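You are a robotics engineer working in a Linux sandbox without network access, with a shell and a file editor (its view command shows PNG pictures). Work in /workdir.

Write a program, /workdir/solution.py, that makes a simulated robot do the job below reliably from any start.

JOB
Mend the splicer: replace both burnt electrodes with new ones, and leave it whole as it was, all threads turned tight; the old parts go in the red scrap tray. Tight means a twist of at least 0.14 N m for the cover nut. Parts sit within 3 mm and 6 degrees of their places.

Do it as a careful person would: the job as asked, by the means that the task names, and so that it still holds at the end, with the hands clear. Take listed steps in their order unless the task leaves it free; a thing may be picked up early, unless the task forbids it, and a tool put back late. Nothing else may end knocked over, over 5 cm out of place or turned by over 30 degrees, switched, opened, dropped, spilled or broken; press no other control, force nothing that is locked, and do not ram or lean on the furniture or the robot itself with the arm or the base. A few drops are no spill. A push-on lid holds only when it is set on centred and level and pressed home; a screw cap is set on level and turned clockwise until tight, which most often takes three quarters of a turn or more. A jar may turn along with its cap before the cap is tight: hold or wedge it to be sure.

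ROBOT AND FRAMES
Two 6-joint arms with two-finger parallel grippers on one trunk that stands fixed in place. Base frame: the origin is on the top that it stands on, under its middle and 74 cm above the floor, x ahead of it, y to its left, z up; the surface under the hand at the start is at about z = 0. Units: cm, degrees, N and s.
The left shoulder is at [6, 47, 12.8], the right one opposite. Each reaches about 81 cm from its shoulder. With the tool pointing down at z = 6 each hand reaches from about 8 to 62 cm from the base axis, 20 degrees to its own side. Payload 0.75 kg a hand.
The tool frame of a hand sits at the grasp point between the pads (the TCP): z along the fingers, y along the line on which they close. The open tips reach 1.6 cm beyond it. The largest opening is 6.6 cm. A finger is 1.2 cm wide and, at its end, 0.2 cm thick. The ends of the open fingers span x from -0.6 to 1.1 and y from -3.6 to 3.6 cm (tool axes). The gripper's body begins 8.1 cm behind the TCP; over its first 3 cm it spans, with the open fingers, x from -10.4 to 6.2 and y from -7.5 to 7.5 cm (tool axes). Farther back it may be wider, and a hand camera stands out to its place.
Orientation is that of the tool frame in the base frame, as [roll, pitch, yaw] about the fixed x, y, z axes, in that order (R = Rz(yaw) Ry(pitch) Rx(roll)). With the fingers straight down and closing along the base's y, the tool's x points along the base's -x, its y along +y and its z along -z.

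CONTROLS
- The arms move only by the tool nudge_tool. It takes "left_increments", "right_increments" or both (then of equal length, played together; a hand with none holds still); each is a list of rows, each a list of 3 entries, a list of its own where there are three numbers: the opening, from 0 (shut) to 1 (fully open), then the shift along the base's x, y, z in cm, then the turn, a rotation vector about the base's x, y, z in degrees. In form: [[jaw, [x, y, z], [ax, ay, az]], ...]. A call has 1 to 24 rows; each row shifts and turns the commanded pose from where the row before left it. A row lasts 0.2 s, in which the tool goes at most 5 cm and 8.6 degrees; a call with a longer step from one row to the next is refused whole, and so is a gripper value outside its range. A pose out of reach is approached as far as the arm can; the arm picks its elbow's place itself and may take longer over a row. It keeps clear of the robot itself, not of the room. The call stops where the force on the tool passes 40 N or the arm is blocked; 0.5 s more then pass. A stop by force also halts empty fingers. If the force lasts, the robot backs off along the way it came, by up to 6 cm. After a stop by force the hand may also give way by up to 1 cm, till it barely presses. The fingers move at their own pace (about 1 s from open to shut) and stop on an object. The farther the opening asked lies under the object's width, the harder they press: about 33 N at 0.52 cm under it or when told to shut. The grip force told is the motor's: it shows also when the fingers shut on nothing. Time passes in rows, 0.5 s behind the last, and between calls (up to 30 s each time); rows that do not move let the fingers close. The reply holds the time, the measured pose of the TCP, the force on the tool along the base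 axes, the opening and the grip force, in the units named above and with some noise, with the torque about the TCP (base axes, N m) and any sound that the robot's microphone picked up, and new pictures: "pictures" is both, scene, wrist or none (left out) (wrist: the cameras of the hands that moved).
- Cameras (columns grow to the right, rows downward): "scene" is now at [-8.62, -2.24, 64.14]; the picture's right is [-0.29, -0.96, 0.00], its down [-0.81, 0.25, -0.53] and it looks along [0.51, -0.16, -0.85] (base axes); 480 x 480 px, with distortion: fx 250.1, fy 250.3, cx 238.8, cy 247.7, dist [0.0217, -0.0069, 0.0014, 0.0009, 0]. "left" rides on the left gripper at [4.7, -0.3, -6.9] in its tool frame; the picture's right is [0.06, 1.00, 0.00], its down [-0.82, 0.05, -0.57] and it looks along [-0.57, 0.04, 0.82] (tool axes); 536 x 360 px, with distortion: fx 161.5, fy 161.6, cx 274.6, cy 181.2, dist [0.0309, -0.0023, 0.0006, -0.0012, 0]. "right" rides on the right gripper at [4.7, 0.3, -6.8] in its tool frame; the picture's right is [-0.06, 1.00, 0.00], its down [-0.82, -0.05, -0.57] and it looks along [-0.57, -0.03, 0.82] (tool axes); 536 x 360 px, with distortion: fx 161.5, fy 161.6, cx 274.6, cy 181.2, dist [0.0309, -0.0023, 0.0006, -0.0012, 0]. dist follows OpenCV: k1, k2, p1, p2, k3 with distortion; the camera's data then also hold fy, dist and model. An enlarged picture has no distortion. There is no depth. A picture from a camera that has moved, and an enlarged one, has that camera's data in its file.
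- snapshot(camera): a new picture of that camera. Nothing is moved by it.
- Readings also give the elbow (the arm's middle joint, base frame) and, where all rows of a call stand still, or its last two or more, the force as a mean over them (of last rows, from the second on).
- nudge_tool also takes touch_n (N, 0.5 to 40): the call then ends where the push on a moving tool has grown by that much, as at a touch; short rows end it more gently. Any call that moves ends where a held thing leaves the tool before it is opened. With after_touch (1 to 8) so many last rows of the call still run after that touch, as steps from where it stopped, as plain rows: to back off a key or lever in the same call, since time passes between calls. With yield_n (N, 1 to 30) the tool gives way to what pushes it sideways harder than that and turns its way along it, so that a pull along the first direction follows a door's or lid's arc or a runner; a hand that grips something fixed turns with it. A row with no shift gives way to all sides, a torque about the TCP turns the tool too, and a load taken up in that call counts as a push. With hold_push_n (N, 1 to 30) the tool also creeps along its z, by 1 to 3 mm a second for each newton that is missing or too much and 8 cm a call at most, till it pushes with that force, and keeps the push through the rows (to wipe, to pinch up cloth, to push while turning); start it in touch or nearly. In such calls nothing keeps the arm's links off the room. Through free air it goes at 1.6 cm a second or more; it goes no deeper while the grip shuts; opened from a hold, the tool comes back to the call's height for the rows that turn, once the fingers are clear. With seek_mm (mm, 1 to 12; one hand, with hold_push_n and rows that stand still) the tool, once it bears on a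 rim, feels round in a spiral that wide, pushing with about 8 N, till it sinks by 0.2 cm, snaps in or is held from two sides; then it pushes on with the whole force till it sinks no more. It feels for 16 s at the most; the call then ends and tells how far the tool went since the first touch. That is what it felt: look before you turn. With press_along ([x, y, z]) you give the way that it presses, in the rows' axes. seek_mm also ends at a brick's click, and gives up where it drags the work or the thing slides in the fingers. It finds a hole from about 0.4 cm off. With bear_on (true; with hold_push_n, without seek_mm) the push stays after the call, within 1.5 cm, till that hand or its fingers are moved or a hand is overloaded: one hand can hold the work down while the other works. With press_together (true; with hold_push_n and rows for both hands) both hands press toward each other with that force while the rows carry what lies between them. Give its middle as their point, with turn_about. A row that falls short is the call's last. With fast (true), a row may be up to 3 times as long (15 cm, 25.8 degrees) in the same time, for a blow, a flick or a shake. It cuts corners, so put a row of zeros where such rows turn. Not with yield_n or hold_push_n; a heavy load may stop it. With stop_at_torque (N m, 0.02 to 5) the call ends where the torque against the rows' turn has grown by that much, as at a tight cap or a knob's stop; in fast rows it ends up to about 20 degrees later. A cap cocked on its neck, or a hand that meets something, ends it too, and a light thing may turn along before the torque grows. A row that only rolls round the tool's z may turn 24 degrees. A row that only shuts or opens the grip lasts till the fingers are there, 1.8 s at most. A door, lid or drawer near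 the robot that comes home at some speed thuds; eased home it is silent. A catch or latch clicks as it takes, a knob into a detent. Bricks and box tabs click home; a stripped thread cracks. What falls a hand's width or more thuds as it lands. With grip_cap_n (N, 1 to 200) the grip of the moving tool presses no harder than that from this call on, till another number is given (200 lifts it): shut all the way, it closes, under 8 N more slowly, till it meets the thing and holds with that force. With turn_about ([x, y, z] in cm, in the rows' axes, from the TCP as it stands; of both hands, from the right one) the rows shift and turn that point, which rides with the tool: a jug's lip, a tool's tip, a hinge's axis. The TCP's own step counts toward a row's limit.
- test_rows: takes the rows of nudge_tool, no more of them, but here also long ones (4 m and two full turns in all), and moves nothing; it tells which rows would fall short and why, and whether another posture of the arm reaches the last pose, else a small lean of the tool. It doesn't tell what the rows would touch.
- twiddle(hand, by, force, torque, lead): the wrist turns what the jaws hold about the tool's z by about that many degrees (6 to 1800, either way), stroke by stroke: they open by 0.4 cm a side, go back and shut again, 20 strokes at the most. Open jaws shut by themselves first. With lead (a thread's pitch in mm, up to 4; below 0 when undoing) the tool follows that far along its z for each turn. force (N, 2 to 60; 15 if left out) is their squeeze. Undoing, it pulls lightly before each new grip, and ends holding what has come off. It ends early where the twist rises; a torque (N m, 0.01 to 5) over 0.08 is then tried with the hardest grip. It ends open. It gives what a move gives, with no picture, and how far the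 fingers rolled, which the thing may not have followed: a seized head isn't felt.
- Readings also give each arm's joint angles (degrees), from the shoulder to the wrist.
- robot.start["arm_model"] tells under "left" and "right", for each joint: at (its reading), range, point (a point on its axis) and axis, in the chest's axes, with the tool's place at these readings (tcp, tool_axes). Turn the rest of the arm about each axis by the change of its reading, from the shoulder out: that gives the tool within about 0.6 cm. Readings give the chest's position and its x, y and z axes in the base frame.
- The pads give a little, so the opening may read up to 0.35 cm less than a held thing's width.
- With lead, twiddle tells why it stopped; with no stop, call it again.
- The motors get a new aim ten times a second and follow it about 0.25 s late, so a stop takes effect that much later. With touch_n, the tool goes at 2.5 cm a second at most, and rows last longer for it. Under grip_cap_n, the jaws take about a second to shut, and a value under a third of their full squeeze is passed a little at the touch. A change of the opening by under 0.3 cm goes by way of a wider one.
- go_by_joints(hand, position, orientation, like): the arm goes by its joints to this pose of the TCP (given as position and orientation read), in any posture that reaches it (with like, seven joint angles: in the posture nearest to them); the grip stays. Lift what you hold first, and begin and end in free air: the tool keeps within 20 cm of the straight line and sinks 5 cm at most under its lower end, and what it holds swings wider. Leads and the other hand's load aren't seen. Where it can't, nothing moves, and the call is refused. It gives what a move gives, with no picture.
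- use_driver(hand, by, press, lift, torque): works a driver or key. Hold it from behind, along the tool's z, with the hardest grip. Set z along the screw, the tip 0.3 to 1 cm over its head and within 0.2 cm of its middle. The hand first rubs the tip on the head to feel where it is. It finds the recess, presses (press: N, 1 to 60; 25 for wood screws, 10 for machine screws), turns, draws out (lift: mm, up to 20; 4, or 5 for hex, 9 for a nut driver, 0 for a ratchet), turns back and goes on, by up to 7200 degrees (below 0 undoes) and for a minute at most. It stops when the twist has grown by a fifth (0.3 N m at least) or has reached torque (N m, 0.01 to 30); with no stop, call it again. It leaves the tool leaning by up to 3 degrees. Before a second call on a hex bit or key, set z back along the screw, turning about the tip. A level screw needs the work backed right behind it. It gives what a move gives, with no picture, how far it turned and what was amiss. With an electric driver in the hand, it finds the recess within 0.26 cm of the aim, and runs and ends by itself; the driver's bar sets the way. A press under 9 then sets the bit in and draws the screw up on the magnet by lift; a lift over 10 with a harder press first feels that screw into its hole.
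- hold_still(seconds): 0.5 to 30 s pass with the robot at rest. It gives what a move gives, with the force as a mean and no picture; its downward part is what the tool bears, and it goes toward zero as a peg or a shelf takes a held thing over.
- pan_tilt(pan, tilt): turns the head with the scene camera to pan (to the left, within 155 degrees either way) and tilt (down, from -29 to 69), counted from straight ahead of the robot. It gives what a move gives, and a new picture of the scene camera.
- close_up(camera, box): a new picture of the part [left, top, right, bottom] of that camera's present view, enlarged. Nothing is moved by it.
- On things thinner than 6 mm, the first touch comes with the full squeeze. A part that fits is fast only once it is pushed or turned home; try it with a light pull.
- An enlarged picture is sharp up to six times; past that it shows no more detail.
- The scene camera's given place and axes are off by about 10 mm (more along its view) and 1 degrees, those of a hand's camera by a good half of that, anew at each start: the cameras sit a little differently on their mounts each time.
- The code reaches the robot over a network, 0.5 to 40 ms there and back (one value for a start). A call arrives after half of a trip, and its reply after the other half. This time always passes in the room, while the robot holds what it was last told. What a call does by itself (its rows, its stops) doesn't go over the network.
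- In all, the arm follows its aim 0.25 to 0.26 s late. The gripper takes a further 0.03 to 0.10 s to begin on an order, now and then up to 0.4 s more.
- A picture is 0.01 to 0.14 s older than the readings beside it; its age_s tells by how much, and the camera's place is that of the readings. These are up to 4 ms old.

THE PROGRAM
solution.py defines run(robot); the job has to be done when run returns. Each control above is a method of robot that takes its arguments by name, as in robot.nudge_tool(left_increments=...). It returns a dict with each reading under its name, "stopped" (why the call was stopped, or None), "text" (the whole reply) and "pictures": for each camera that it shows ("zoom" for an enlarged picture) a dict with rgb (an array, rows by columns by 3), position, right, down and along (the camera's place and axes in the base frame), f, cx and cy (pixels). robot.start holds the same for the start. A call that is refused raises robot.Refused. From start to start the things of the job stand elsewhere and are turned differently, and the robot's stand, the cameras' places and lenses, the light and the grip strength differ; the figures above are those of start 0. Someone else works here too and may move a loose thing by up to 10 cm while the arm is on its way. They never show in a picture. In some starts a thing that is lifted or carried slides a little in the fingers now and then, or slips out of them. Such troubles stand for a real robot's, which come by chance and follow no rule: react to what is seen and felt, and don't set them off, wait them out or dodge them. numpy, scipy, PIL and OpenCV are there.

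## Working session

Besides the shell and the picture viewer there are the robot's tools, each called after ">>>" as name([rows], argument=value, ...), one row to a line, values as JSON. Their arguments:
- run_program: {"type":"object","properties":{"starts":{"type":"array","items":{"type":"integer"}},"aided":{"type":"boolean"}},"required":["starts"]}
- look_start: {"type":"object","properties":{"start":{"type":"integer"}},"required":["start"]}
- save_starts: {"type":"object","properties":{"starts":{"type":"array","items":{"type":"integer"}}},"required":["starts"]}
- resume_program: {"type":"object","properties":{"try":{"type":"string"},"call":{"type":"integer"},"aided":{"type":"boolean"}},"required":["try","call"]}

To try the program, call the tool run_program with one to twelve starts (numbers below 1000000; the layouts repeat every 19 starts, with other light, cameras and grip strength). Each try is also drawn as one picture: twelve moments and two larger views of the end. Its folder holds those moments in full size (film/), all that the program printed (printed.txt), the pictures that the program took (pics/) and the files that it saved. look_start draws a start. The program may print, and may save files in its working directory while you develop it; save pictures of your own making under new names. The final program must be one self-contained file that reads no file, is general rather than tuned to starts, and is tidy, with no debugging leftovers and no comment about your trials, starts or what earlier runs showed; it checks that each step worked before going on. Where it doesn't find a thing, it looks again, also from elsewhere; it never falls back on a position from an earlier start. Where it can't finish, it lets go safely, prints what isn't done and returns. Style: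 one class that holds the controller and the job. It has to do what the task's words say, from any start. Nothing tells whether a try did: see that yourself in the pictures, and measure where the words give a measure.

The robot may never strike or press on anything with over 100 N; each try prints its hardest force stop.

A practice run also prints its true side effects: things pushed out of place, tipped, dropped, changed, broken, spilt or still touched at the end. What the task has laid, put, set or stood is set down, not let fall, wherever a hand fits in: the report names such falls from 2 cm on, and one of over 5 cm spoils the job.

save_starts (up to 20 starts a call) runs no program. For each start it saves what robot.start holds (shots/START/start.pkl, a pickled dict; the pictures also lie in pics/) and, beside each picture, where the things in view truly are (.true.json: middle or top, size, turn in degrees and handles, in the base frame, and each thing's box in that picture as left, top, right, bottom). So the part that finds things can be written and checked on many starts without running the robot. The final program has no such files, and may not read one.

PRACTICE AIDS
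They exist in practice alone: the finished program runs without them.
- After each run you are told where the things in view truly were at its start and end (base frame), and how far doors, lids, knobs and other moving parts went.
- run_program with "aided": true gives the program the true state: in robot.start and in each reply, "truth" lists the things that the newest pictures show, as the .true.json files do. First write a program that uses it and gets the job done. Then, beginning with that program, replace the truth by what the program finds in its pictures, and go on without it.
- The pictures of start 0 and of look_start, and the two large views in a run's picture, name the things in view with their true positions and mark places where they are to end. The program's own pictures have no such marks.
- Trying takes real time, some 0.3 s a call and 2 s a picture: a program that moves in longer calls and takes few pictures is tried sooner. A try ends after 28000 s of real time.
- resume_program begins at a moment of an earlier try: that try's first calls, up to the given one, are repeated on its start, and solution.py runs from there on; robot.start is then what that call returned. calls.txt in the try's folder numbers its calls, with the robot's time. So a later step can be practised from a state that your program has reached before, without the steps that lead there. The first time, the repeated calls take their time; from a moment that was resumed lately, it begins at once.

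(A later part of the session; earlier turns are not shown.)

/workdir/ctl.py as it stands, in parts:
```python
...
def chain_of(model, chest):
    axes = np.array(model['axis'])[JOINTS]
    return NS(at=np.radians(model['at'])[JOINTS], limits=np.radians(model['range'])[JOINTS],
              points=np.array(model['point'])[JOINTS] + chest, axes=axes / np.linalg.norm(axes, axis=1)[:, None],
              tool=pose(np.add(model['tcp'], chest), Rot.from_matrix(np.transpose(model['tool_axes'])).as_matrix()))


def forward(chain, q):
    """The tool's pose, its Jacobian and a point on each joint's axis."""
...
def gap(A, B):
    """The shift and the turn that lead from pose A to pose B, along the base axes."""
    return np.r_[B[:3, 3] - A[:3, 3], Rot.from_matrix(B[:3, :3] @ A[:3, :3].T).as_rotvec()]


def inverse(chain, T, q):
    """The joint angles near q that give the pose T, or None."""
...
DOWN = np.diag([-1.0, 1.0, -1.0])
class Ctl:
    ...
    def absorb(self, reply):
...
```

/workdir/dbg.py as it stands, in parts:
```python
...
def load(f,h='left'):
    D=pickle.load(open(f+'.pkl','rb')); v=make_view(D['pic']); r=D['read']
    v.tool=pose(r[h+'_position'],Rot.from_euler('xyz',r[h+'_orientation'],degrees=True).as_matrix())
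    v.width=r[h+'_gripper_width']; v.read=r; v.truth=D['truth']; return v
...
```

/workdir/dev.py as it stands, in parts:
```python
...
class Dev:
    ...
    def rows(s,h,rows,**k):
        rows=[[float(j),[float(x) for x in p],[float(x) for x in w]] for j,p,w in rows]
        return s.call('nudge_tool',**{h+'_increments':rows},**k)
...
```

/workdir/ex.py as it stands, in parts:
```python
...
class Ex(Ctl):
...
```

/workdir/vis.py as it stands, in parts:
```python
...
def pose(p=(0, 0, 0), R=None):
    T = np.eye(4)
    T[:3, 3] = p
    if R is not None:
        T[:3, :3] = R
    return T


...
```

View /tmp/m.png

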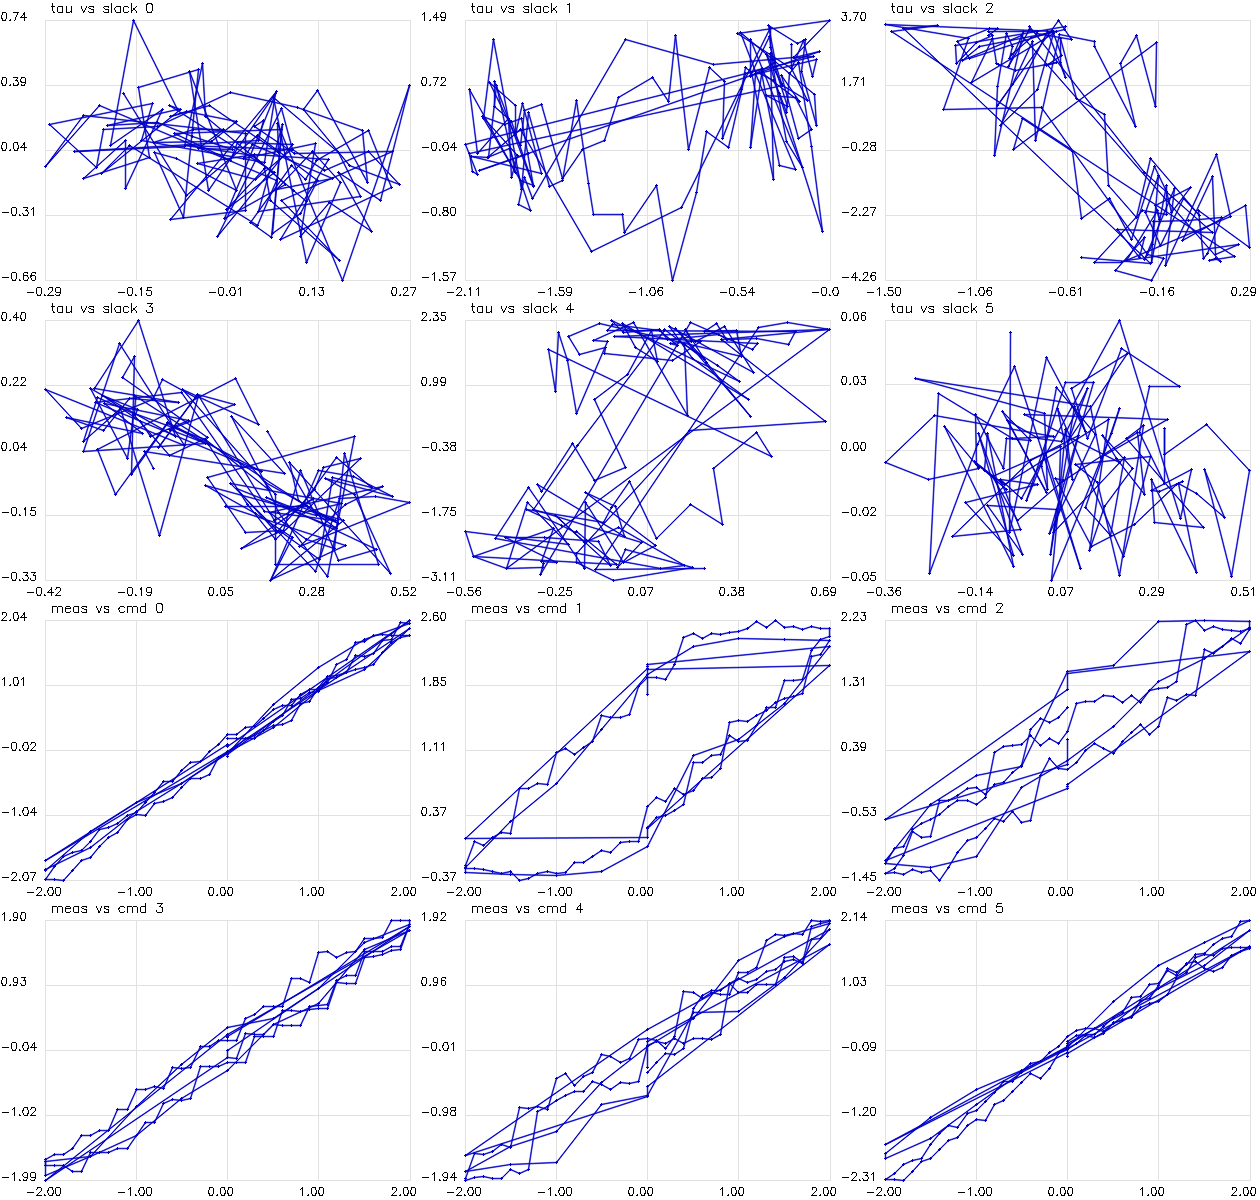

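```bash
cd /workdir; cp ctl.py ctl_old.py; cat > solution.py <<'E'
import sys,time; sys.path.insert(0,'/workdir')
from ex import *
def run(robot):
    c=Ex(robot);rng=np.random.default_rng(1);log=[]
    def gbj(a,T):
        t=c.reply['t']
        r=c.absorb(robot.go_by_joints(hand=a.name,position=T[:3,3].tolist(),orientation=Rot.from_matrix(T[:3,:3]).as_euler('xyz',degrees=True).tolist()))
        a.aim=inverse(a.chain,T,a.q); print('gbj',r['t']-t,np.degrees(a.aim-a.q),r['stopped'])
    def send(a,aims,tag,**o):
        last=forward(a.chain,a.aim)[0];rows=[];q0,a0=a.q,a.aim
        for q in aims:
            T=forward(a.chain,q)[0];d=gap(last,T);last=T
            rows.append([1.0,d[:3].tolist(),np.degrees(d[3:]).tolist()])
        r=c.absorb(robot.nudge_tool(**{a.name+'_increments':rows},**o));a.aim=aims[-1]
        if r['stopped']: print(r['stopped'])
        log.append(dict(h=a.name,tag=tag,q0=q0,a0=a0,aims=np.array(aims),q=a.q,T=a.T,F=a.force))
    for h,sg in(('left',1),('right',-1)):
        a=c.arms[h]
        gbj(a,pose([a.T[0,3],a.T[1,3],a.T[2,3]+1],DOWN))
        for r in(30,45,55):
            gbj(a,pose([6+r,sg*50,24 if r<50 else 16],DOWN))
            gbj(a,pose([6+r,sg*50,14],DOWN)); q0=a.aim.copy()
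            gbj(a,pose([6+r,sg*50,14],DOWN))
            band=np.radians([0.12,0.8,0.4,0.17,0.2,0.15])
            s=np.ones(6)
            for k in range(10):
                s=-s; goal=q0+s*(band+np.radians(rng.uniform(.3,1.2,6)))
                n=1+k%3
                send(a,[a.aim+(goal-a.aim)*(i+1)/n for i in range(n)],('big',r,n))
            send(a,[a.aim]*3,('rest',r,0))
            for k in range(8):
                goal=q0+np.radians(rng.uniform(-.3,.3,6))
                amp=np.array([1,-.8,.6,-.45,.3,-.15,0])
                send(a,[goal+x*(1.5*band+np.radians(.4))*[1,1,-1,1,1,1] for x in amp],('dither',r,0))
            for k in range(8):
                goal=q0+np.radians(rng.uniform(-.3,.3,6))
                w=(2*band+np.radians(.8))*[1,-1,1,1,-1,1]
                send(a,[goal+w,goal+w,goal+w/2,goal],('side',r,0))
    pickle.dump(log,open('log.pkl','wb'))
E
```

```text
(no output)
```

>>> run_program(starts=[0,3,7], aided=true)

```text
start 0: the program crashed; ended at 172 s after 132 calls; force stops 0; side effects: none; picture: runs/012_start0/film.png
truly, at the start (base frame, cm): splicer body middle [18.7, 2.2, 6.3], turned -89.0 degrees; new electrode middle [11.6, -15.7, 0.6], turned -150.0 degrees; new electrode middle [24.8, -9.0, 0.6], turned -50.0 degrees; wind hood middle [18.8, 2.2, 12.9], turned -89.0 degrees; red scrap tray top [19.5, -27.0, 0.4], turned -90.0 degrees; leaflet middle [39.8, -12.6, 13.3], turned -91.0 degrees; red scrap tray middle [19.5, -27.0, 1.3], turned -90.0 degrees; electrode holder middle [6.0, -23.5, 0.5], turned -90.0 degrees
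truly, at the end (base frame, cm): splicer body middle [18.7, 2.2, 6.3], turned -89.0 degrees; new electrode middle [11.6, -15.7, 0.6], turned -150.0 degrees; new electrode middle [24.8, -9.0, 0.6], turned -50.0 degrees; wind hood middle [18.8, 2.2, 12.9], turned -89.0 degrees; red scrap tray top [19.5, -27.0, 0.4], turned -90.0 degrees; leaflet middle [39.8, -12.6, 13.3], turned -91.0 degrees; red scrap tray middle [19.5, -27.0, 1.3], turned -90.0 degrees
gbj 0.8 [ 0.03 -0.03 -1.39  0.03  0.57  0.24] None
gbj 1.9000000000000001 [-0.24 -1.2   0.14  0.23 -0.32 -0.43] None
gbj 1.0999999999999996 [-0.19 -0.25  0.14  0.26 -0.37 -0.37] None
gbj 0.7000000000000002 [-0.22 -0.2  -0.05  0.26 -0.23 -0.4 ] None
gbj 1.7999999999999972 [ 0.06 -0.09 -1.25  0.06  0.45  0.27] None
gbj 1.1000000000000014 [ 0.11 -0.2  -0.14  0.04 -0.16  0.2 ] None
gbj 0.7000000000000028 [ 0.12 -0.19 -0.3   0.04 -0.01  0.32] None
gbj 1.7000000000000028 [ 0.23 -0.31 -0.99  0.07  0.2   0.35] None
gbj 0.9000000000000057 [ 0.21 -1.86  0.07  0.03 -0.31  0.32] None
gbj 0.7000000000000028 [ 0.2  -1.7  -0.34  0.03 -0.06  0.3 ] None
gbj 0.7000000000000028 [-0.07 -0.06 -0.95  0.01  0.23 -0.06] None
gbj 1.7999999999999972 [-0.19 -1.05 -0.21  0.03 -0.05 -0.19] None
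gbj 1.2000000000000028 [-0.15 -0.12  0.11  0.04 -0.38 -0.06] None
gbj 0.7000000000000028 [-0.12 -0.13 -0.03  0.04 -0.24 -0.04] None
gbj 1.799999999999983 [ 0.14 -0.38 -0.7  -0.13 -0.03  0.12] None
gbj 1.0999999999999943 [ 0.19 -0.42  0.21 -0.15 -0.51  0.21] None
gbj 0.8000000000000114 [ 0.15 -0.46 -0.02 -0.15 -0.33  0.17] None
Traceback (most recent call last):
  File "solution.py", line 29, in run
    send(a,[a.aim+(goal-a.aim)*(i+1)/n for i in range(n)],('big',r,n))
    ~~~~^^^^^^^^^^^^^^^^^^^^^^^^^^^^^^^^^^^^^^^^^^^^^^^^^^^^^^^^^^^^^^
  File "solution.py", line 14, in send
    r=c.absorb(robot.nudge_tool(**{a.name+'_increments':rows},**o));a.aim=aims[-1]
               ~~~~~~~~~~~~~~~~^^^^^^^^^^^^^^^^^^^^^^^^^^^^^^^^^^^
Refused: row 1 steps farther than a row can; nothing moved

start 3: the program crashed; ended at 174 s after 132 calls; force stops 0; side effects: none; picture: runs/012_start3/film.png
truly, at the start (base frame, cm): splicer body middle [15.3, -5.4, 6.3], turned 83.0 degrees; new electrode middle [27.2, 27.4, 0.6], turned 71.0 degrees; new electrode middle [6.9, 8.1, 1.2], turned 104.0 degrees; wind hood middle [15.2, -5.4, 12.9], turned 83.0 degrees; red scrap tray top [5.5, 22.0, 0.4], turned 90.0 degrees; electrode holder middle [10.8, 8.8, 0.5], turned 87.0 degrees; red scrap tray middle [5.5, 22.0, 1.3], turned 90.0 degrees
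truly, at the end (base frame, cm): splicer body middle [15.3, -5.4, 6.3], turned 83.0 degrees; new electrode middle [27.2, 27.4, 0.6], turned 71.0 degrees; new electrode middle [6.9, 8.1, 1.2], turned 104.0 degrees; wind hood middle [15.2, -5.4, 12.9], turned 83.0 degrees; red scrap tray top [5.5, 22.0, 0.4], turned 90.0 degrees
gbj 0.8 [-0.03 -0.27 -0.86  0.03  0.23 -0.12] None
gbj 1.9999999999999998 [-0.11 -1.2  -0.06  0.03 -0.15 -0.31] None
gbj 1.2000000000000002 [-0.07 -0.15  0.07  0.04 -0.33 -0.18] None
gbj 0.7000000000000002 [-0.12 -0.12 -0.13  0.04 -0.14 -0.23] None
gbj 1.7999999999999972 [ 0.19  0.07 -1.31 -0.25  0.52  0.05] None
gbj 1.1000000000000014 [ 0.18 -0.26 -0.07 -0.28 -0.09  0.02] None
gbj 0.8000000000000043 [ 0.18 -0.22 -0.24 -0.28  0.05  0.03] None
gbj 1.6999999999999886 [ 0.14 -0.1  -1.28  0.16  0.39  0.28] None
gbj 0.9000000000000057 [ 0.13 -2.29  0.32  0.14 -0.43  0.25] None
gbj 0.7999999999999972 [ 0.12 -2.26  0.18  0.14 -0.31  0.24] None
gbj 0.7999999999999972 [-0.2   0.07 -1.27  0.38  0.46  0.13] None
gbj 1.7999999999999972 [-0.06 -1.09 -0.01  0.02 -0.1  -0.16] None
gbj 1.0999999999999943 [-0.05 -0.17  0.1   0.02 -0.13 -0.06] None
gbj 0.8000000000000114 [-0.03 -0.17 -0.06  0.03 -0.07 -0.04] None
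gbj 1.799999999999983 [ 0.23 -0.22 -1.09 -0.14  0.29 -0.1 ] None
gbj 1.200000000000017 [ 0.26 -0.33  0.03 -0.16 -0.32  0.08] None
gbj 0.6999999999999886 [ 0.24 -0.32 -0.07 -0.16 -0.22  0.17] None
Traceback (most recent call last):
  File "solution.py", line 29, in run
    send(a,[a.aim+(goal-a.aim)*(i+1)/n for i in range(n)],('big',r,n))
    ~~~~^^^^^^^^^^^^^^^^^^^^^^^^^^^^^^^^^^^^^^^^^^^^^^^^^^^^^^^^^^^^^^
  File "solution.py", line 14, in send
    r=c.absorb(robot.nudge_tool(**{a.name+'_increments':rows},**o));a.aim=aims[-1]
               ~~~~~~~~~~~~~~~~^^^^^^^^^^^^^^^^^^^^^^^^^^^^^^^^^^^
Refused: row 1 steps farther than a row can; nothing moved

start 7: the program crashed; ended at 168 s after 132 calls; force stops 0; side effects: none; picture: runs/012_start7/film.png
truly, at the start (base frame, cm): splicer body middle [19.3, -8.9, 6.3], turned -107.0 degrees; new electrode middle [-0.5, -35.5, 0.6], turned 75.0 degrees; new electrode middle [1.4, -23.5, 0.6], turned 175.0 degrees; wind hood middle [19.4, -9.0, 12.9], turned -107.0 degrees; red scrap tray top [19.5, -32.0, 0.4], turned -90.0 degrees; red scrap tray middle [19.5, -32.0, 1.3], turned -90.0 degrees; leaflet middle [47.2, -11.9, 13.3], turned -94.0 degrees; electrode holder middle [6.0, -28.5, 0.5], turned -90.0 degrees
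truly, at the end (base frame, cm): splicer body middle [19.3, -8.9, 6.3], turned -107.0 degrees; new electrode middle [-0.5, -35.5, 0.6], turned 75.0 degrees; new electrode middle [1.4, -23.5, 0.6], turned 175.0 degrees; wind hood middle [19.4, -9.0, 12.9], turned -107.0 degrees; red scrap tray top [19.5, -32.0, 0.4], turned -90.0 degrees; red scrap tray middle [19.5, -32.0, 1.3], turned -90.0 degrees; leaflet middle [47.2, -11.9, 13.3], turned -94.0 degrees
gbj 0.8 [ 0.06  0.06 -0.97 -0.1   0.31  0.03] None
gbj 1.0 [-0.09  0.   -0.04 -0.07 -0.27 -0.09] None
gbj 1.0999999999999999 [-0.02 -0.17  0.12 -0.07 -0.26 -0.1 ] None
gbj 0.7000000000000002 [-0.04 -0.18  0.05 -0.07 -0.18 -0.12] None
gbj 1.7999999999999972 [ 0.05 -0.32 -0.91  0.17  0.24  0.08] None
gbj 1.1000000000000014 [ 0.08 -0.43  0.27  0.14 -0.43 -0.04] None
gbj 0.7000000000000028 [ 0.06 -0.39  0.11  0.14 -0.31 -0.07] None
gbj 1.6999999999999886 [ 0.11 -0.47 -0.72  0.06  0.09  0.12] None
gbj 0.8000000000000114 [ 0.16 -2.38 -0.13 -0.05 -0.1   0.15] None
gbj 0.6999999999999886 [ 0.15 -2.35 -0.08 -0.05 -0.17  0.14] None
gbj 0.7000000000000028 [-0.04 -0.02 -0.92  0.07  0.31 -0.02] None
gbj 1.0999999999999943 [-0.19 -1.21  0.05  0.03 -0.25 -0.29] None
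gbj 1.0 [-0.19 -0.06 -0.1   0.03 -0.14 -0.2 ] None
gbj 0.7999999999999972 [-0.17 -0.05 -0.21  0.03 -0.04 -0.18] None
gbj 1.8000000000000114 [ 0.14 -0.05 -1.25 -0.04  0.5   0.13] None
gbj 1.0999999999999943 [ 0.1  -0.21 -0.17 -0.07 -0.13  0.11] None
gbj 0.6999999999999886 [ 0.1  -0.19 -0.3  -0.07 -0.02  0.12] None
Traceback (most recent call last):
  File "solution.py", line 29, in run
    send(a,[a.aim+(goal-a.aim)*(i+1)/n for i in range(n)],('big',r,n))
    ~~~~^^^^^^^^^^^^^^^^^^^^^^^^^^^^^^^^^^^^^^^^^^^^^^^^^^^^^^^^^^^^^^
  File "solution.py", line 14, in send
    r=c.absorb(robot.nudge_tool(**{a.name+'_increments':rows},**o));a.aim=aims[-1]
               ~~~~~~~~~~~~~~~~^^^^^^^^^^^^^^^^^^^^^^^^^^^^^^^^^^^
Refused: row 1 steps farther than a row can; nothing moved
```

```bash
cd /workdir; ls -la --time-style=full-iso runs | tail -5
```

```text
drwxr-xr-x  4 agent agent 4096 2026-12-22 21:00:45.590621884 +0000 010_start0
drwxr-xr-x  4 agent agent 4096 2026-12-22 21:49:07.934491543 +0000 011_start0
drwxr-xr-x  4 agent agent 4096 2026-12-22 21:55:07.838475380 +0000 012_start0
drwxr-xr-x  4 agent agent 4096 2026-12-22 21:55:07.630475390 +0000 012_start3
drwxr-xr-x  4 agent agent 4096 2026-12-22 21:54:59.462475757 +0000 012_start7
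```

```bash
cd /workdir; python3 - <<'E'
s=open('solution.py').read()
s=s.replace("""            rows.append([1.0,d[:3].tolist(),np.degrees(d[3:]).tolist()])""","""            n=int(max(np.linalg.norm(d[:3])/4.8,np.linalg.norm(d[3:])/.145))+1
            rows+=[[1.0,(d[:3]/n).tolist(),np.degrees(d[3:]/n).tolist()]]*n""")
s=s.replace("print('gbj'","0 and print('gbj'")
open('solution.py','w').write(s)
E
```

```text
(no output)
```

>>> run_program(starts=[0,3,7], aided=true)

```text
start 0: the program ran to its end; ended at 243 s after 182 calls; force stops 0; side effects: none; picture: runs/013_start0/film.png
truly, at the start (base frame, cm): splicer body middle [18.7, 2.2, 6.3], turned -89.0 degrees; new electrode middle [11.6, -15.7, 0.6], turned -150.0 degrees; new electrode middle [24.8, -9.0, 0.6], turned -50.0 degrees; wind hood middle [18.8, 2.2, 12.9], turned -89.0 degrees; red scrap tray top [19.5, -27.0, 0.4], turned -90.0 degrees; leaflet middle [39.8, -12.6, 13.3], turned -91.0 degrees; red scrap tray middle [19.5, -27.0, 1.3], turned -90.0 degrees; electrode holder middle [6.0, -23.5, 0.5], turned -90.0 degrees
truly, at the end (base frame, cm): splicer body middle [18.7, 2.2, 6.3], turned -89.0 degrees; new electrode middle [11.6, -15.7, 0.6], turned -150.0 degrees; new electrode middle [24.8, -9.0, 0.6], turned -50.0 degrees; wind hood middle [18.8, 2.2, 12.9], turned -89.0 degrees; red scrap tray top [19.5, -27.0, 0.4], turned -90.0 degrees; leaflet middle [39.8, -12.6, 13.3], turned -91.0 degrees

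start 3: the program ran to its end; ended at 247 s after 182 calls; force stops 0; side effects: none; picture: runs/013_start3/film.png
truly, at the start (base frame, cm): splicer body middle [15.3, -5.4, 6.3], turned 83.0 degrees; new electrode middle [27.2, 27.4, 0.6], turned 71.0 degrees; new electrode middle [6.9, 8.1, 1.2], turned 104.0 degrees; wind hood middle [15.2, -5.4, 12.9], turned 83.0 degrees; red scrap tray top [5.5, 22.0, 0.4], turned 90.0 degrees; electrode holder middle [10.8, 8.8, 0.5], turned 87.0 degrees; red scrap tray middle [5.5, 22.0, 1.3], turned 90.0 degrees
truly, at the end (base frame, cm): splicer body middle [15.3, -5.4, 6.3], turned 83.0 degrees; new electrode middle [27.2, 27.4, 0.6], turned 71.0 degrees; new electrode middle [6.9, 8.1, 1.2], turned 104.0 degrees; wind hood middle [15.2, -5.4, 12.9], turned 83.0 degrees; red scrap tray top [5.5, 22.0, 0.4], turned 90.0 degrees

start 7: the program ran to its end; ended at 239 s after 182 calls; force stops 0; side effects: none; picture: runs/013_start7/film.png
truly, at the start (base frame, cm): splicer body middle [19.3, -8.9, 6.3], turned -107.0 degrees; new electrode middle [-0.5, -35.5, 0.6], turned 75.0 degrees; new electrode middle [1.4, -23.5, 0.6], turned 175.0 degrees; wind hood middle [19.4, -9.0, 12.9], turned -107.0 degrees; red scrap tray top [19.5, -32.0, 0.4], turned -90.0 degrees; red scrap tray middle [19.5, -32.0, 1.3], turned -90.0 degrees; leaflet middle [47.2, -11.9, 13.3], turned -94.0 degrees; electrode holder middle [6.0, -28.5, 0.5], turned -90.0 degrees
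truly, at the end (base frame, cm): splicer body middle [19.3, -8.9, 6.3], turned -107.0 degrees; new electrode middle [-0.5, -35.5, 0.6], turned 75.0 degrees; new electrode middle [1.4, -23.5, 0.6], turned 175.0 degrees; wind hood middle [19.4, -9.0, 12.9], turned -107.0 degrees; red scrap tray top [19.5, -32.0, 0.4], turned -90.0 degrees; leaflet middle [47.2, -11.9, 13.3], turned -94.0 degrees
```

```bash
cd /workdir; cat > t7.py <<'E'
import pickle,numpy as np
np.set_printoptions(precision=2,suppress=True,linewidth=200)
for s in(0,3,7):
    L=pickle.load(open('runs/013_start%d/log.pkl'%s,'rb'))
    for h in('left','right'):
        for r in(30,45,55):
            l=[x for x in L if x['h']==h and x['tag'][1]==r]
            lag=lambda t:np.degrees([x['aims'][-1]-x['q'] for x in l if x['tag'][0]==t])
            b=lag('big');lo,hi=b[0::2],b[1::2]
            print(s,h,r,'centre',(lo.mean(0)+hi.mean(0))/2,'band',(hi.mean(0)-lo.mean(0))/2,'sd',np.sqrt((lo.var(0,ddof=1)+hi.var(0,ddof=1))/2))
            print('      rest',lag('rest')[0]-b[-1],'dith',lag('dither').mean(0),lag('dither').std(0,ddof=1),'side',lag('side').mean(0),lag('side').std(0,ddof=1))
E
python3 t7.py
```

```text
0 left 30 centre [-0.06 -0.59 -0.54  0.11  0.04 -0.08] band [0.1  0.63 0.35 0.18 0.25 0.03] sd [0.2  0.21 0.17 0.07 0.08 0.17]
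      rest [-0.04 -0.17 -0.04  0.01 -0.09 -0.15] dith [-0.07 -0.61 -0.63  0.05  0.17 -0.04] [0.11 0.13 0.13 0.08 0.07 0.14] side [-0.13  0.15 -1.18 -0.14  0.31 -0.03] [0.13 0.17 0.14 0.13 0.14 0.22]
0 left 45 centre [-0.04 -0.93 -0.54  0.01 -0.03 -0.08] band [0.07 0.78 0.27 0.19 0.33 0.07] sd [0.16 0.13 0.28 0.11 0.24 0.19]
      rest [-0.   -0.11 -0.02  0.01 -0.17 -0.01] dith [-0.02 -1.27 -0.48  0.05 -0.01  0.03] [0.09 0.09 0.15 0.08 0.1  0.11] side [-0.08 -0.35 -0.68 -0.23  0.07 -0.21] [0.09 0.09 0.23 0.17 0.19 0.14]
0 left 55 centre [-0.   -1.37 -0.29  0.02 -0.15  0.  ] band [0.08 0.9  0.19 0.09 0.17 0.17] sd [0.1  0.55 0.93 0.08 0.63 0.15]
      rest [-0.01 -0.14  0.03 -0.09 -0.2  -0.03] dith [ 0.04 -1.3  -0.78  0.05  0.13  0.04] [0.07 0.06 0.48 0.08 0.37 0.17] side [ 0.01 -0.25 -0.93 -0.13  0.27 -0.08] [0.08 0.29 0.61 0.12 0.35 0.15]
0 right 30 centre [ 0.04 -0.51 -0.45  0.05 -0.06  0.01] band [0.23 0.61 0.32 0.14 0.22 0.12] sd [0.12 0.2  0.2  0.08 0.17 0.17]
      rest [-0.21 -0.14 -0.07  0.01 -0.09 -0.22] dith [-0.06 -0.68 -0.55  0.07  0.08 -0.24] [0.09 0.13 0.13 0.1  0.13 0.2 ] side [-0.28  0.05 -0.97 -0.15  0.32 -0.34] [0.06 0.09 0.11 0.08 0.15 0.19]
0 right 45 centre [-0.01 -0.79 -0.65  0.05  0.05  0.13] band [0.12 0.83 0.27 0.17 0.31 0.15] sd [0.17 0.16 0.24 0.14 0.15 0.17]
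      rest [-0.01 -0.02 -0.11  0.    0.03 -0.01] dith [-0.07 -1.22 -0.46 -0.02 -0.01  0.16] [0.07 0.16 0.2  0.07 0.2  0.08] side [-0.13 -0.16 -1.1  -0.22  0.37 -0.07] [0.04 0.16 0.32 0.07 0.27 0.16]
0 right 55 centre [-0.03 -1.16 -0.61  0.01  0.08 -0.03] band [ 0.09  1.05 -0.01  0.13  0.31  0.08] sd [0.08 0.29 0.66 0.1  0.27 0.09]
      rest [-0.02 -0.36  0.14  0.02 -0.38 -0.02] dith [ 0.01 -1.55 -0.52 -0.05  0.06  0.01] [0.05 0.18 0.39 0.1  0.25 0.13] side [-0.09 -0.32 -0.85 -0.23  0.31 -0.03] [0.05 0.25 0.45 0.05 0.21 0.04]
3 left 30 centre [-0.01 -0.45 -0.5   0.05 -0.13 -0.05] band [0.17 0.63 0.34 0.23 0.26 0.12] sd [0.23 0.17 0.2  0.16 0.14 0.26]
      rest [-0.01 -0.12 -0.02 -0.1  -0.06 -0.08] dith [-0.09 -0.63 -0.58  0.05  0.12 -0.01] [0.08 0.16 0.16 0.06 0.1  0.11] side [-0.12  0.01 -1.1  -0.22  0.5  -0.13] [0.15 0.11 0.18 0.17 0.19 0.23]
3 left 45 centre [-0.08 -1.04 -0.38 -0.01 -0.12 -0.17] band [0.1  0.83 0.37 0.14 0.21 0.2 ] sd [0.13 0.13 0.29 0.14 0.21 0.2 ]
      rest [-0.01  0.03 -0.23 -0.    0.1  -0.1 ] dith [-0.07 -1.18 -0.43 -0.04 -0.02  0.04] [0.08 0.17 0.14 0.09 0.16 0.08] side [-0.13 -0.1  -1.05 -0.2   0.25 -0.18] [0.11 0.12 0.21 0.1  0.25 0.18]
3 left 55 centre [ 0.03 -1.38 -0.24  0.04 -0.03  0.06] band [0.02 0.89 0.3  0.23 0.17 0.15] sd [0.09 0.49 1.   0.12 0.52 0.13]
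      rest [-0.06 -0.03 -0.14  0.   -0.03 -0.06] dith [ 0.04 -1.63 -0.19 -0.01 -0.12  0.06] [0.12 0.28 0.46 0.04 0.27 0.16] side [-0.05 -0.71  0.07 -0.14 -0.35 -0.05] [0.13 0.4  0.8  0.16 0.5  0.18]
3 right 30 centre [ 0.02 -0.65 -0.64  0.02  0.22  0.07] band [0.18 0.63 0.38 0.21 0.27 0.2 ] sd [0.17 0.22 0.37 0.14 0.23 0.29]
      rest [-0.08 -0.1  -0.03  0.02 -0.17 -0.18] dith [-0.01 -0.68 -0.51  0.06  0.13 -0.05] [0.13 0.17 0.15 0.06 0.17 0.23] side [-0.1   0.1  -1.13 -0.17  0.29 -0.13] [0.15 0.16 0.17 0.09 0.18 0.21]
3 right 45 centre [ 0.02 -0.77 -0.65  0.1   0.01  0.01] band [0.13 0.86 0.37 0.13 0.19 0.23] sd [0.15 0.19 0.29 0.1  0.3  0.18]
      rest [ 0.01 -0.07 -0.18 -0.09 -0.05 -0.08] dith [ 0.04 -1.15 -0.48 -0.01 -0.02  0.1 ] [0.07 0.12 0.15 0.11 0.23 0.1 ] side [-0.08 -0.25 -1.01 -0.15  0.29 -0.18] [0.11 0.18 0.23 0.09 0.16 0.21]
3 right 55 centre [-0.03 -0.95 -1.23  0.03  0.37  0.04] band [0.07 1.07 0.07 0.12 0.37 0.15] sd [0.1  0.34 0.69 0.14 0.45 0.12]
      rest [ 0.   -0.09  0.08 -0.   -0.09 -0.1 ] dith [-0.05 -1.42 -0.44 -0.04 -0.04 -0.09] [0.08 0.27 0.34 0.07 0.27 0.14] side [-0.06 -0.38 -0.88 -0.2   0.14 -0.1 ] [0.07 0.4  0.57 0.06 0.24 0.09]
7 left 30 centre [-0.02 -0.64 -0.47  0.07  0.07  0.01] band [0.14 0.52 0.41 0.13 0.3  0.09] sd [0.2  0.05 0.1  0.07 0.15 0.26]
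      rest [-0.07 -0.21 -0.02  0.03 -0.17 -0.08] dith [-0.05 -0.69 -0.52 -0.01  0.08  0.06] [0.09 0.12 0.09 0.09 0.13 0.17] side [-0.2   0.07 -1.19 -0.07  0.52 -0.06] [0.17 0.08 0.09 0.13 0.09 0.21]
7 left 45 centre [ 0.07 -1.   -0.52  0.04  0.04  0.04] band [0.1  0.8  0.25 0.12 0.32 0.13] sd [0.11 0.06 0.13 0.07 0.09 0.16]
      rest [-0.01 -0.01 -0.07  0.   -0.02 -0.01] dith [-0.08 -1.27 -0.36  0.01 -0.13 -0.05] [0.04 0.11 0.24 0.08 0.15 0.15] side [-0.12 -0.31 -0.79 -0.22  0.19 -0.06] [0.11 0.11 0.19 0.16 0.21 0.15]
7 left 55 centre [-0.1  -1.48 -0.07  0.03 -0.23 -0.14] band [ 0.06  1.1  -0.03  0.16  0.37  0.12] sd [0.11 0.37 0.75 0.15 0.39 0.1 ]
      rest [-0.03  0.01 -0.51 -0.09  0.1  -0.04] dith [-0.05 -1.47 -0.52  0.09 -0.01 -0.1 ] [0.08 0.22 0.38 0.07 0.34 0.11] side [-0.02 -0.39 -0.66 -0.18  0.05 -0.12] [0.08 0.19 0.39 0.06 0.24 0.14]
7 right 30 centre [-0.06 -0.57 -0.43  0.09 -0.02 -0.1 ] band [0.1  0.53 0.36 0.22 0.35 0.16] sd [0.13 0.13 0.14 0.07 0.2  0.15]
      rest [-0.03 -0.1  -0.04 -0.09 -0.06 -0.01] dith [-0.05 -0.74 -0.39  0.02 -0.04 -0.1 ] [0.1  0.13 0.1  0.07 0.08 0.14] side [-0.21 -0.04 -0.82 -0.16  0.16 -0.17] [0.08 0.22 0.15 0.06 0.11 0.16]
7 right 45 centre [ 0.07 -0.93 -0.5  -0.03  0.02  0.06] band [0.03 0.82 0.36 0.23 0.23 0.12] sd [0.16 0.16 0.21 0.12 0.17 0.18]
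      rest [-0.02 -0.23  0.07 -0.08 -0.35 -0.02] dith [-0.01 -1.2  -0.46 -0.02  0.03  0.02] [0.09 0.11 0.2  0.09 0.13 0.11] side [-0.08 -0.3  -0.88 -0.19  0.17 -0.16] [0.06 0.11 0.17 0.09 0.14 0.19]
7 right 55 centre [-0.05 -1.05 -0.74  0.04  0.21  0.01] band [ 0.02  1.03 -0.08  0.2   0.33  0.1 ] sd [0.06 0.44 0.76 0.08 0.49 0.14]
      rest [ 0.02 -0.02 -0.15 -0.09 -0.04  0.01] dith [-0.04 -1.36 -0.6   0.   -0.02 -0.02] [0.04 0.15 0.46 0.05 0.25 0.11] side [-0.02 -0.28 -0.9  -0.14  0.23 -0.1 ] [0.06 0.34 0.68 0.13 0.45 0.15]
```

```bash
cd /workdir; cat > t8.py <<'E'
from ctl import *
import pickle
np.set_printoptions(precision=2,suppress=True,linewidth=220)
for r in(30,45,55):
  acc={}
  for s in(0,3,7):
    L=pickle.load(open('runs/013_start%d/log.pkl'%s,'rb'));st=pickle.load(open('shots/%d/start.pkl'%s,'rb'))
    for h in('left','right'):
        ch=chain_of(st['arm_model'][h],st['chest position'])
        l=[x for x in L if x['h']==h and x['tag'][1]==r]
        err=lambda t:np.array([gap(forward(ch,x['aims'][-1])[0],x['T'])*[10,10,10,57,57,57] for x in l if x['tag'][0]==t])
        b=err('big')
        for k,e in(('lo',b[0::2]),('hi',b[1::2]),('dither',err('dither')),('side',err('side'))):
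            acc.setdefault(k,[]).append(e)
        if s==0 and h=='left': print(err('side'))
  for k,v in acc.items():
      E=np.vstack([e-e.mean(0) for e in v]);print(r,k,'mean',np.vstack(v).mean(0),'sd between',np.std([e.mean(0) for e in v],0),'sd within (mm,deg)',E.std(0)*1.08)
  print(np.corrcoef(np.vstack([e-e.mean(0) for v in acc.values() for e in v]).T))
E
python3 t8.py
```

```text
[[-4.98 -1.4  -5.84 -0.18  0.62 -0.08]
 [-4.83 -2.23 -5.74 -0.06  0.79 -0.14]
 [-4.65 -1.74 -4.95 -0.14  0.88 -0.14]
 [-5.15 -1.4  -4.19 -0.25  0.5  -0.14]
 [-5.33 -1.   -4.17 -0.21  0.61 -0.01]
 [-4.25 -1.51 -5.37 -0.15  0.92  0.24]
 [-5.06 -2.01 -4.91 -0.14  0.65 -0.04]
 [-5.   -1.69 -5.13 -0.44  0.62 -0.13]]
30 lo mean [ -4.55   0.06 -10.72   0.02   2.23  -0.03] sd between [0.22 1.83 0.76 0.38 0.06 0.07] sd within (mm,deg) [0.89 0.78 0.67 0.09 0.11 0.13]
30 hi mean [ 0.12 -0.14 -0.63  0.01 -0.16  0.02] sd between [0.5  1.58 0.52 0.24 0.03 0.08] sd within (mm,deg) [0.76 0.91 0.96 0.1  0.13 0.13]
30 dither mean [-2.32 -0.13 -6.14 -0.01  1.11 -0.08] sd between [0.19 0.4  0.16 0.08 0.04 0.05] sd within (mm,deg) [0.68 0.45 0.72 0.08 0.16 0.12]
30 side mean [-4.13  0.13 -4.95  0.01  0.64 -0.05] sd between [0.52 1.83 0.45 0.21 0.06 0.07] sd within (mm,deg) [0.51 0.52 0.54 0.11 0.11 0.13]
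[[ 1.    0.03  0.14 -0.02 -0.18  0.11]
 [ 0.03  1.    0.13 -0.06 -0.03  0.09]
 [ 0.14  0.13  1.   -0.05 -0.43  0.06]
 [-0.02 -0.06 -0.05  1.    0.09  0.05]
 [-0.18 -0.03 -0.43  0.09  1.    0.03]
 [ 0.11  0.09  0.06  0.05  0.03  1.  ]]
[[-2.23 -1.24 -5.63 -0.45  0.97  0.15]
 [-2.21 -2.4  -6.44 -0.39  0.92  0.29]
 [-2.47 -1.25 -6.21 -0.23  0.96  0.24]
 [-3.13 -1.49 -6.4  -0.03  0.85  0.2 ]
 [-1.9  -1.79 -5.23 -0.4   0.92  0.27]
 [-3.14 -1.58 -6.15 -0.35  1.09  0.06]
 [-2.84 -1.25 -6.88 -0.4   0.87  0.12]
 [-3.13 -1.97 -6.96 -0.05  0.97 -0.01]]
45 lo mean [ -3.83  -0.14 -18.37  -0.01   2.82   0.03] sd between [0.27 1.57 0.33 0.38 0.05 0.12] sd within (mm,deg) [0.7  1.03 0.9  0.11 0.14 0.11]
45 hi mean [-0.22 -0.26 -1.87 -0.02  0.06  0.07] sd between [0.35 1.43 0.71 0.18 0.07 0.1 ] sd within (mm,deg) [0.61 1.04 1.13 0.11 0.1  0.12]
45 dither mean [ -1.91  -0.13 -11.8    0.01   1.67   0.02] sd between [0.1  0.55 0.32 0.12 0.05 0.11] sd within (mm,deg) [0.7  0.62 1.24 0.09 0.17 0.1 ]
45 side mean [-3.16 -0.11 -6.62 -0.01  0.92  0.  ] sd between [0.38 1.72 0.34 0.26 0.04 0.1 ] sd within (mm,deg) [0.6  0.59 0.6  0.12 0.11 0.14]
[[ 1.   -0.04  0.17 -0.06 -0.37  0.04]
 [-0.04  1.    0.04  0.01 -0.06  0.07]
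 [ 0.17  0.04  1.   -0.09 -0.4   0.09]
 [-0.06  0.01 -0.09  1.    0.01 -0.13]
 [-0.37 -0.06 -0.4   0.01  1.    0.09]
 [ 0.04  0.07  0.09 -0.13  0.09  1.  ]]
[[-1.71 -0.15 -6.81 -0.29  0.9   0.22]
 [-2.58 -0.01 -7.82 -0.11  0.96 -0.02]
 [-2.62 -0.77 -7.53 -0.13  0.81  0.27]
 [-1.51 -0.99 -6.94 -0.28  1.03  0.09]
 [-1.2  -1.16 -6.52  0.06  0.81 -0.17]
 [-1.63 -0.55 -7.57 -0.25  0.97 -0.09]
 [-0.7   0.59 -5.99 -0.19  0.8   0.07]
 [-1.13 -0.45 -8.57 -0.26  0.89  0.24]]
55 lo mean [ -1.62   0.09 -24.94  -0.01   3.05   0.04] sd between [0.5  1.48 0.83 0.34 0.15 0.04] sd within (mm,deg) [0.96 0.63 1.65 0.09 0.26 0.11]
55 hi mean [-0.34  0.09 -4.47  0.    0.35  0.  ] sd between [0.51 0.96 0.29 0.17 0.09 0.09] sd within (mm,deg) [0.93 1.1  1.3  0.12 0.21 0.15]
55 dither mean [ -1.36   0.28 -16.56   0.04   1.95   0.  ] sd between [0.29 0.31 0.56 0.11 0.04 0.03] sd within (mm,deg) [0.54 0.73 3.05 0.07 0.26 0.13]
55 side mean [-1.49  0.25 -7.31  0.02  0.96  0.02] sd between [0.34 1.07 0.49 0.22 0.08 0.06] sd within (mm,deg) [0.73 0.66 0.85 0.11 0.11 0.13]
[[ 1.    0.08  0.19  0.03 -0.34 -0.07]
 [ 0.08  1.   -0.27  0.06  0.16  0.27]
 [ 0.19 -0.27  1.   -0.1  -0.74 -0.07]
 [ 0.03  0.06 -0.1   1.    0.09 -0.12]
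 [-0.34  0.16 -0.74  0.09  1.    0.02]
 [-0.07  0.27 -0.07 -0.12  0.02  1.  ]]
```

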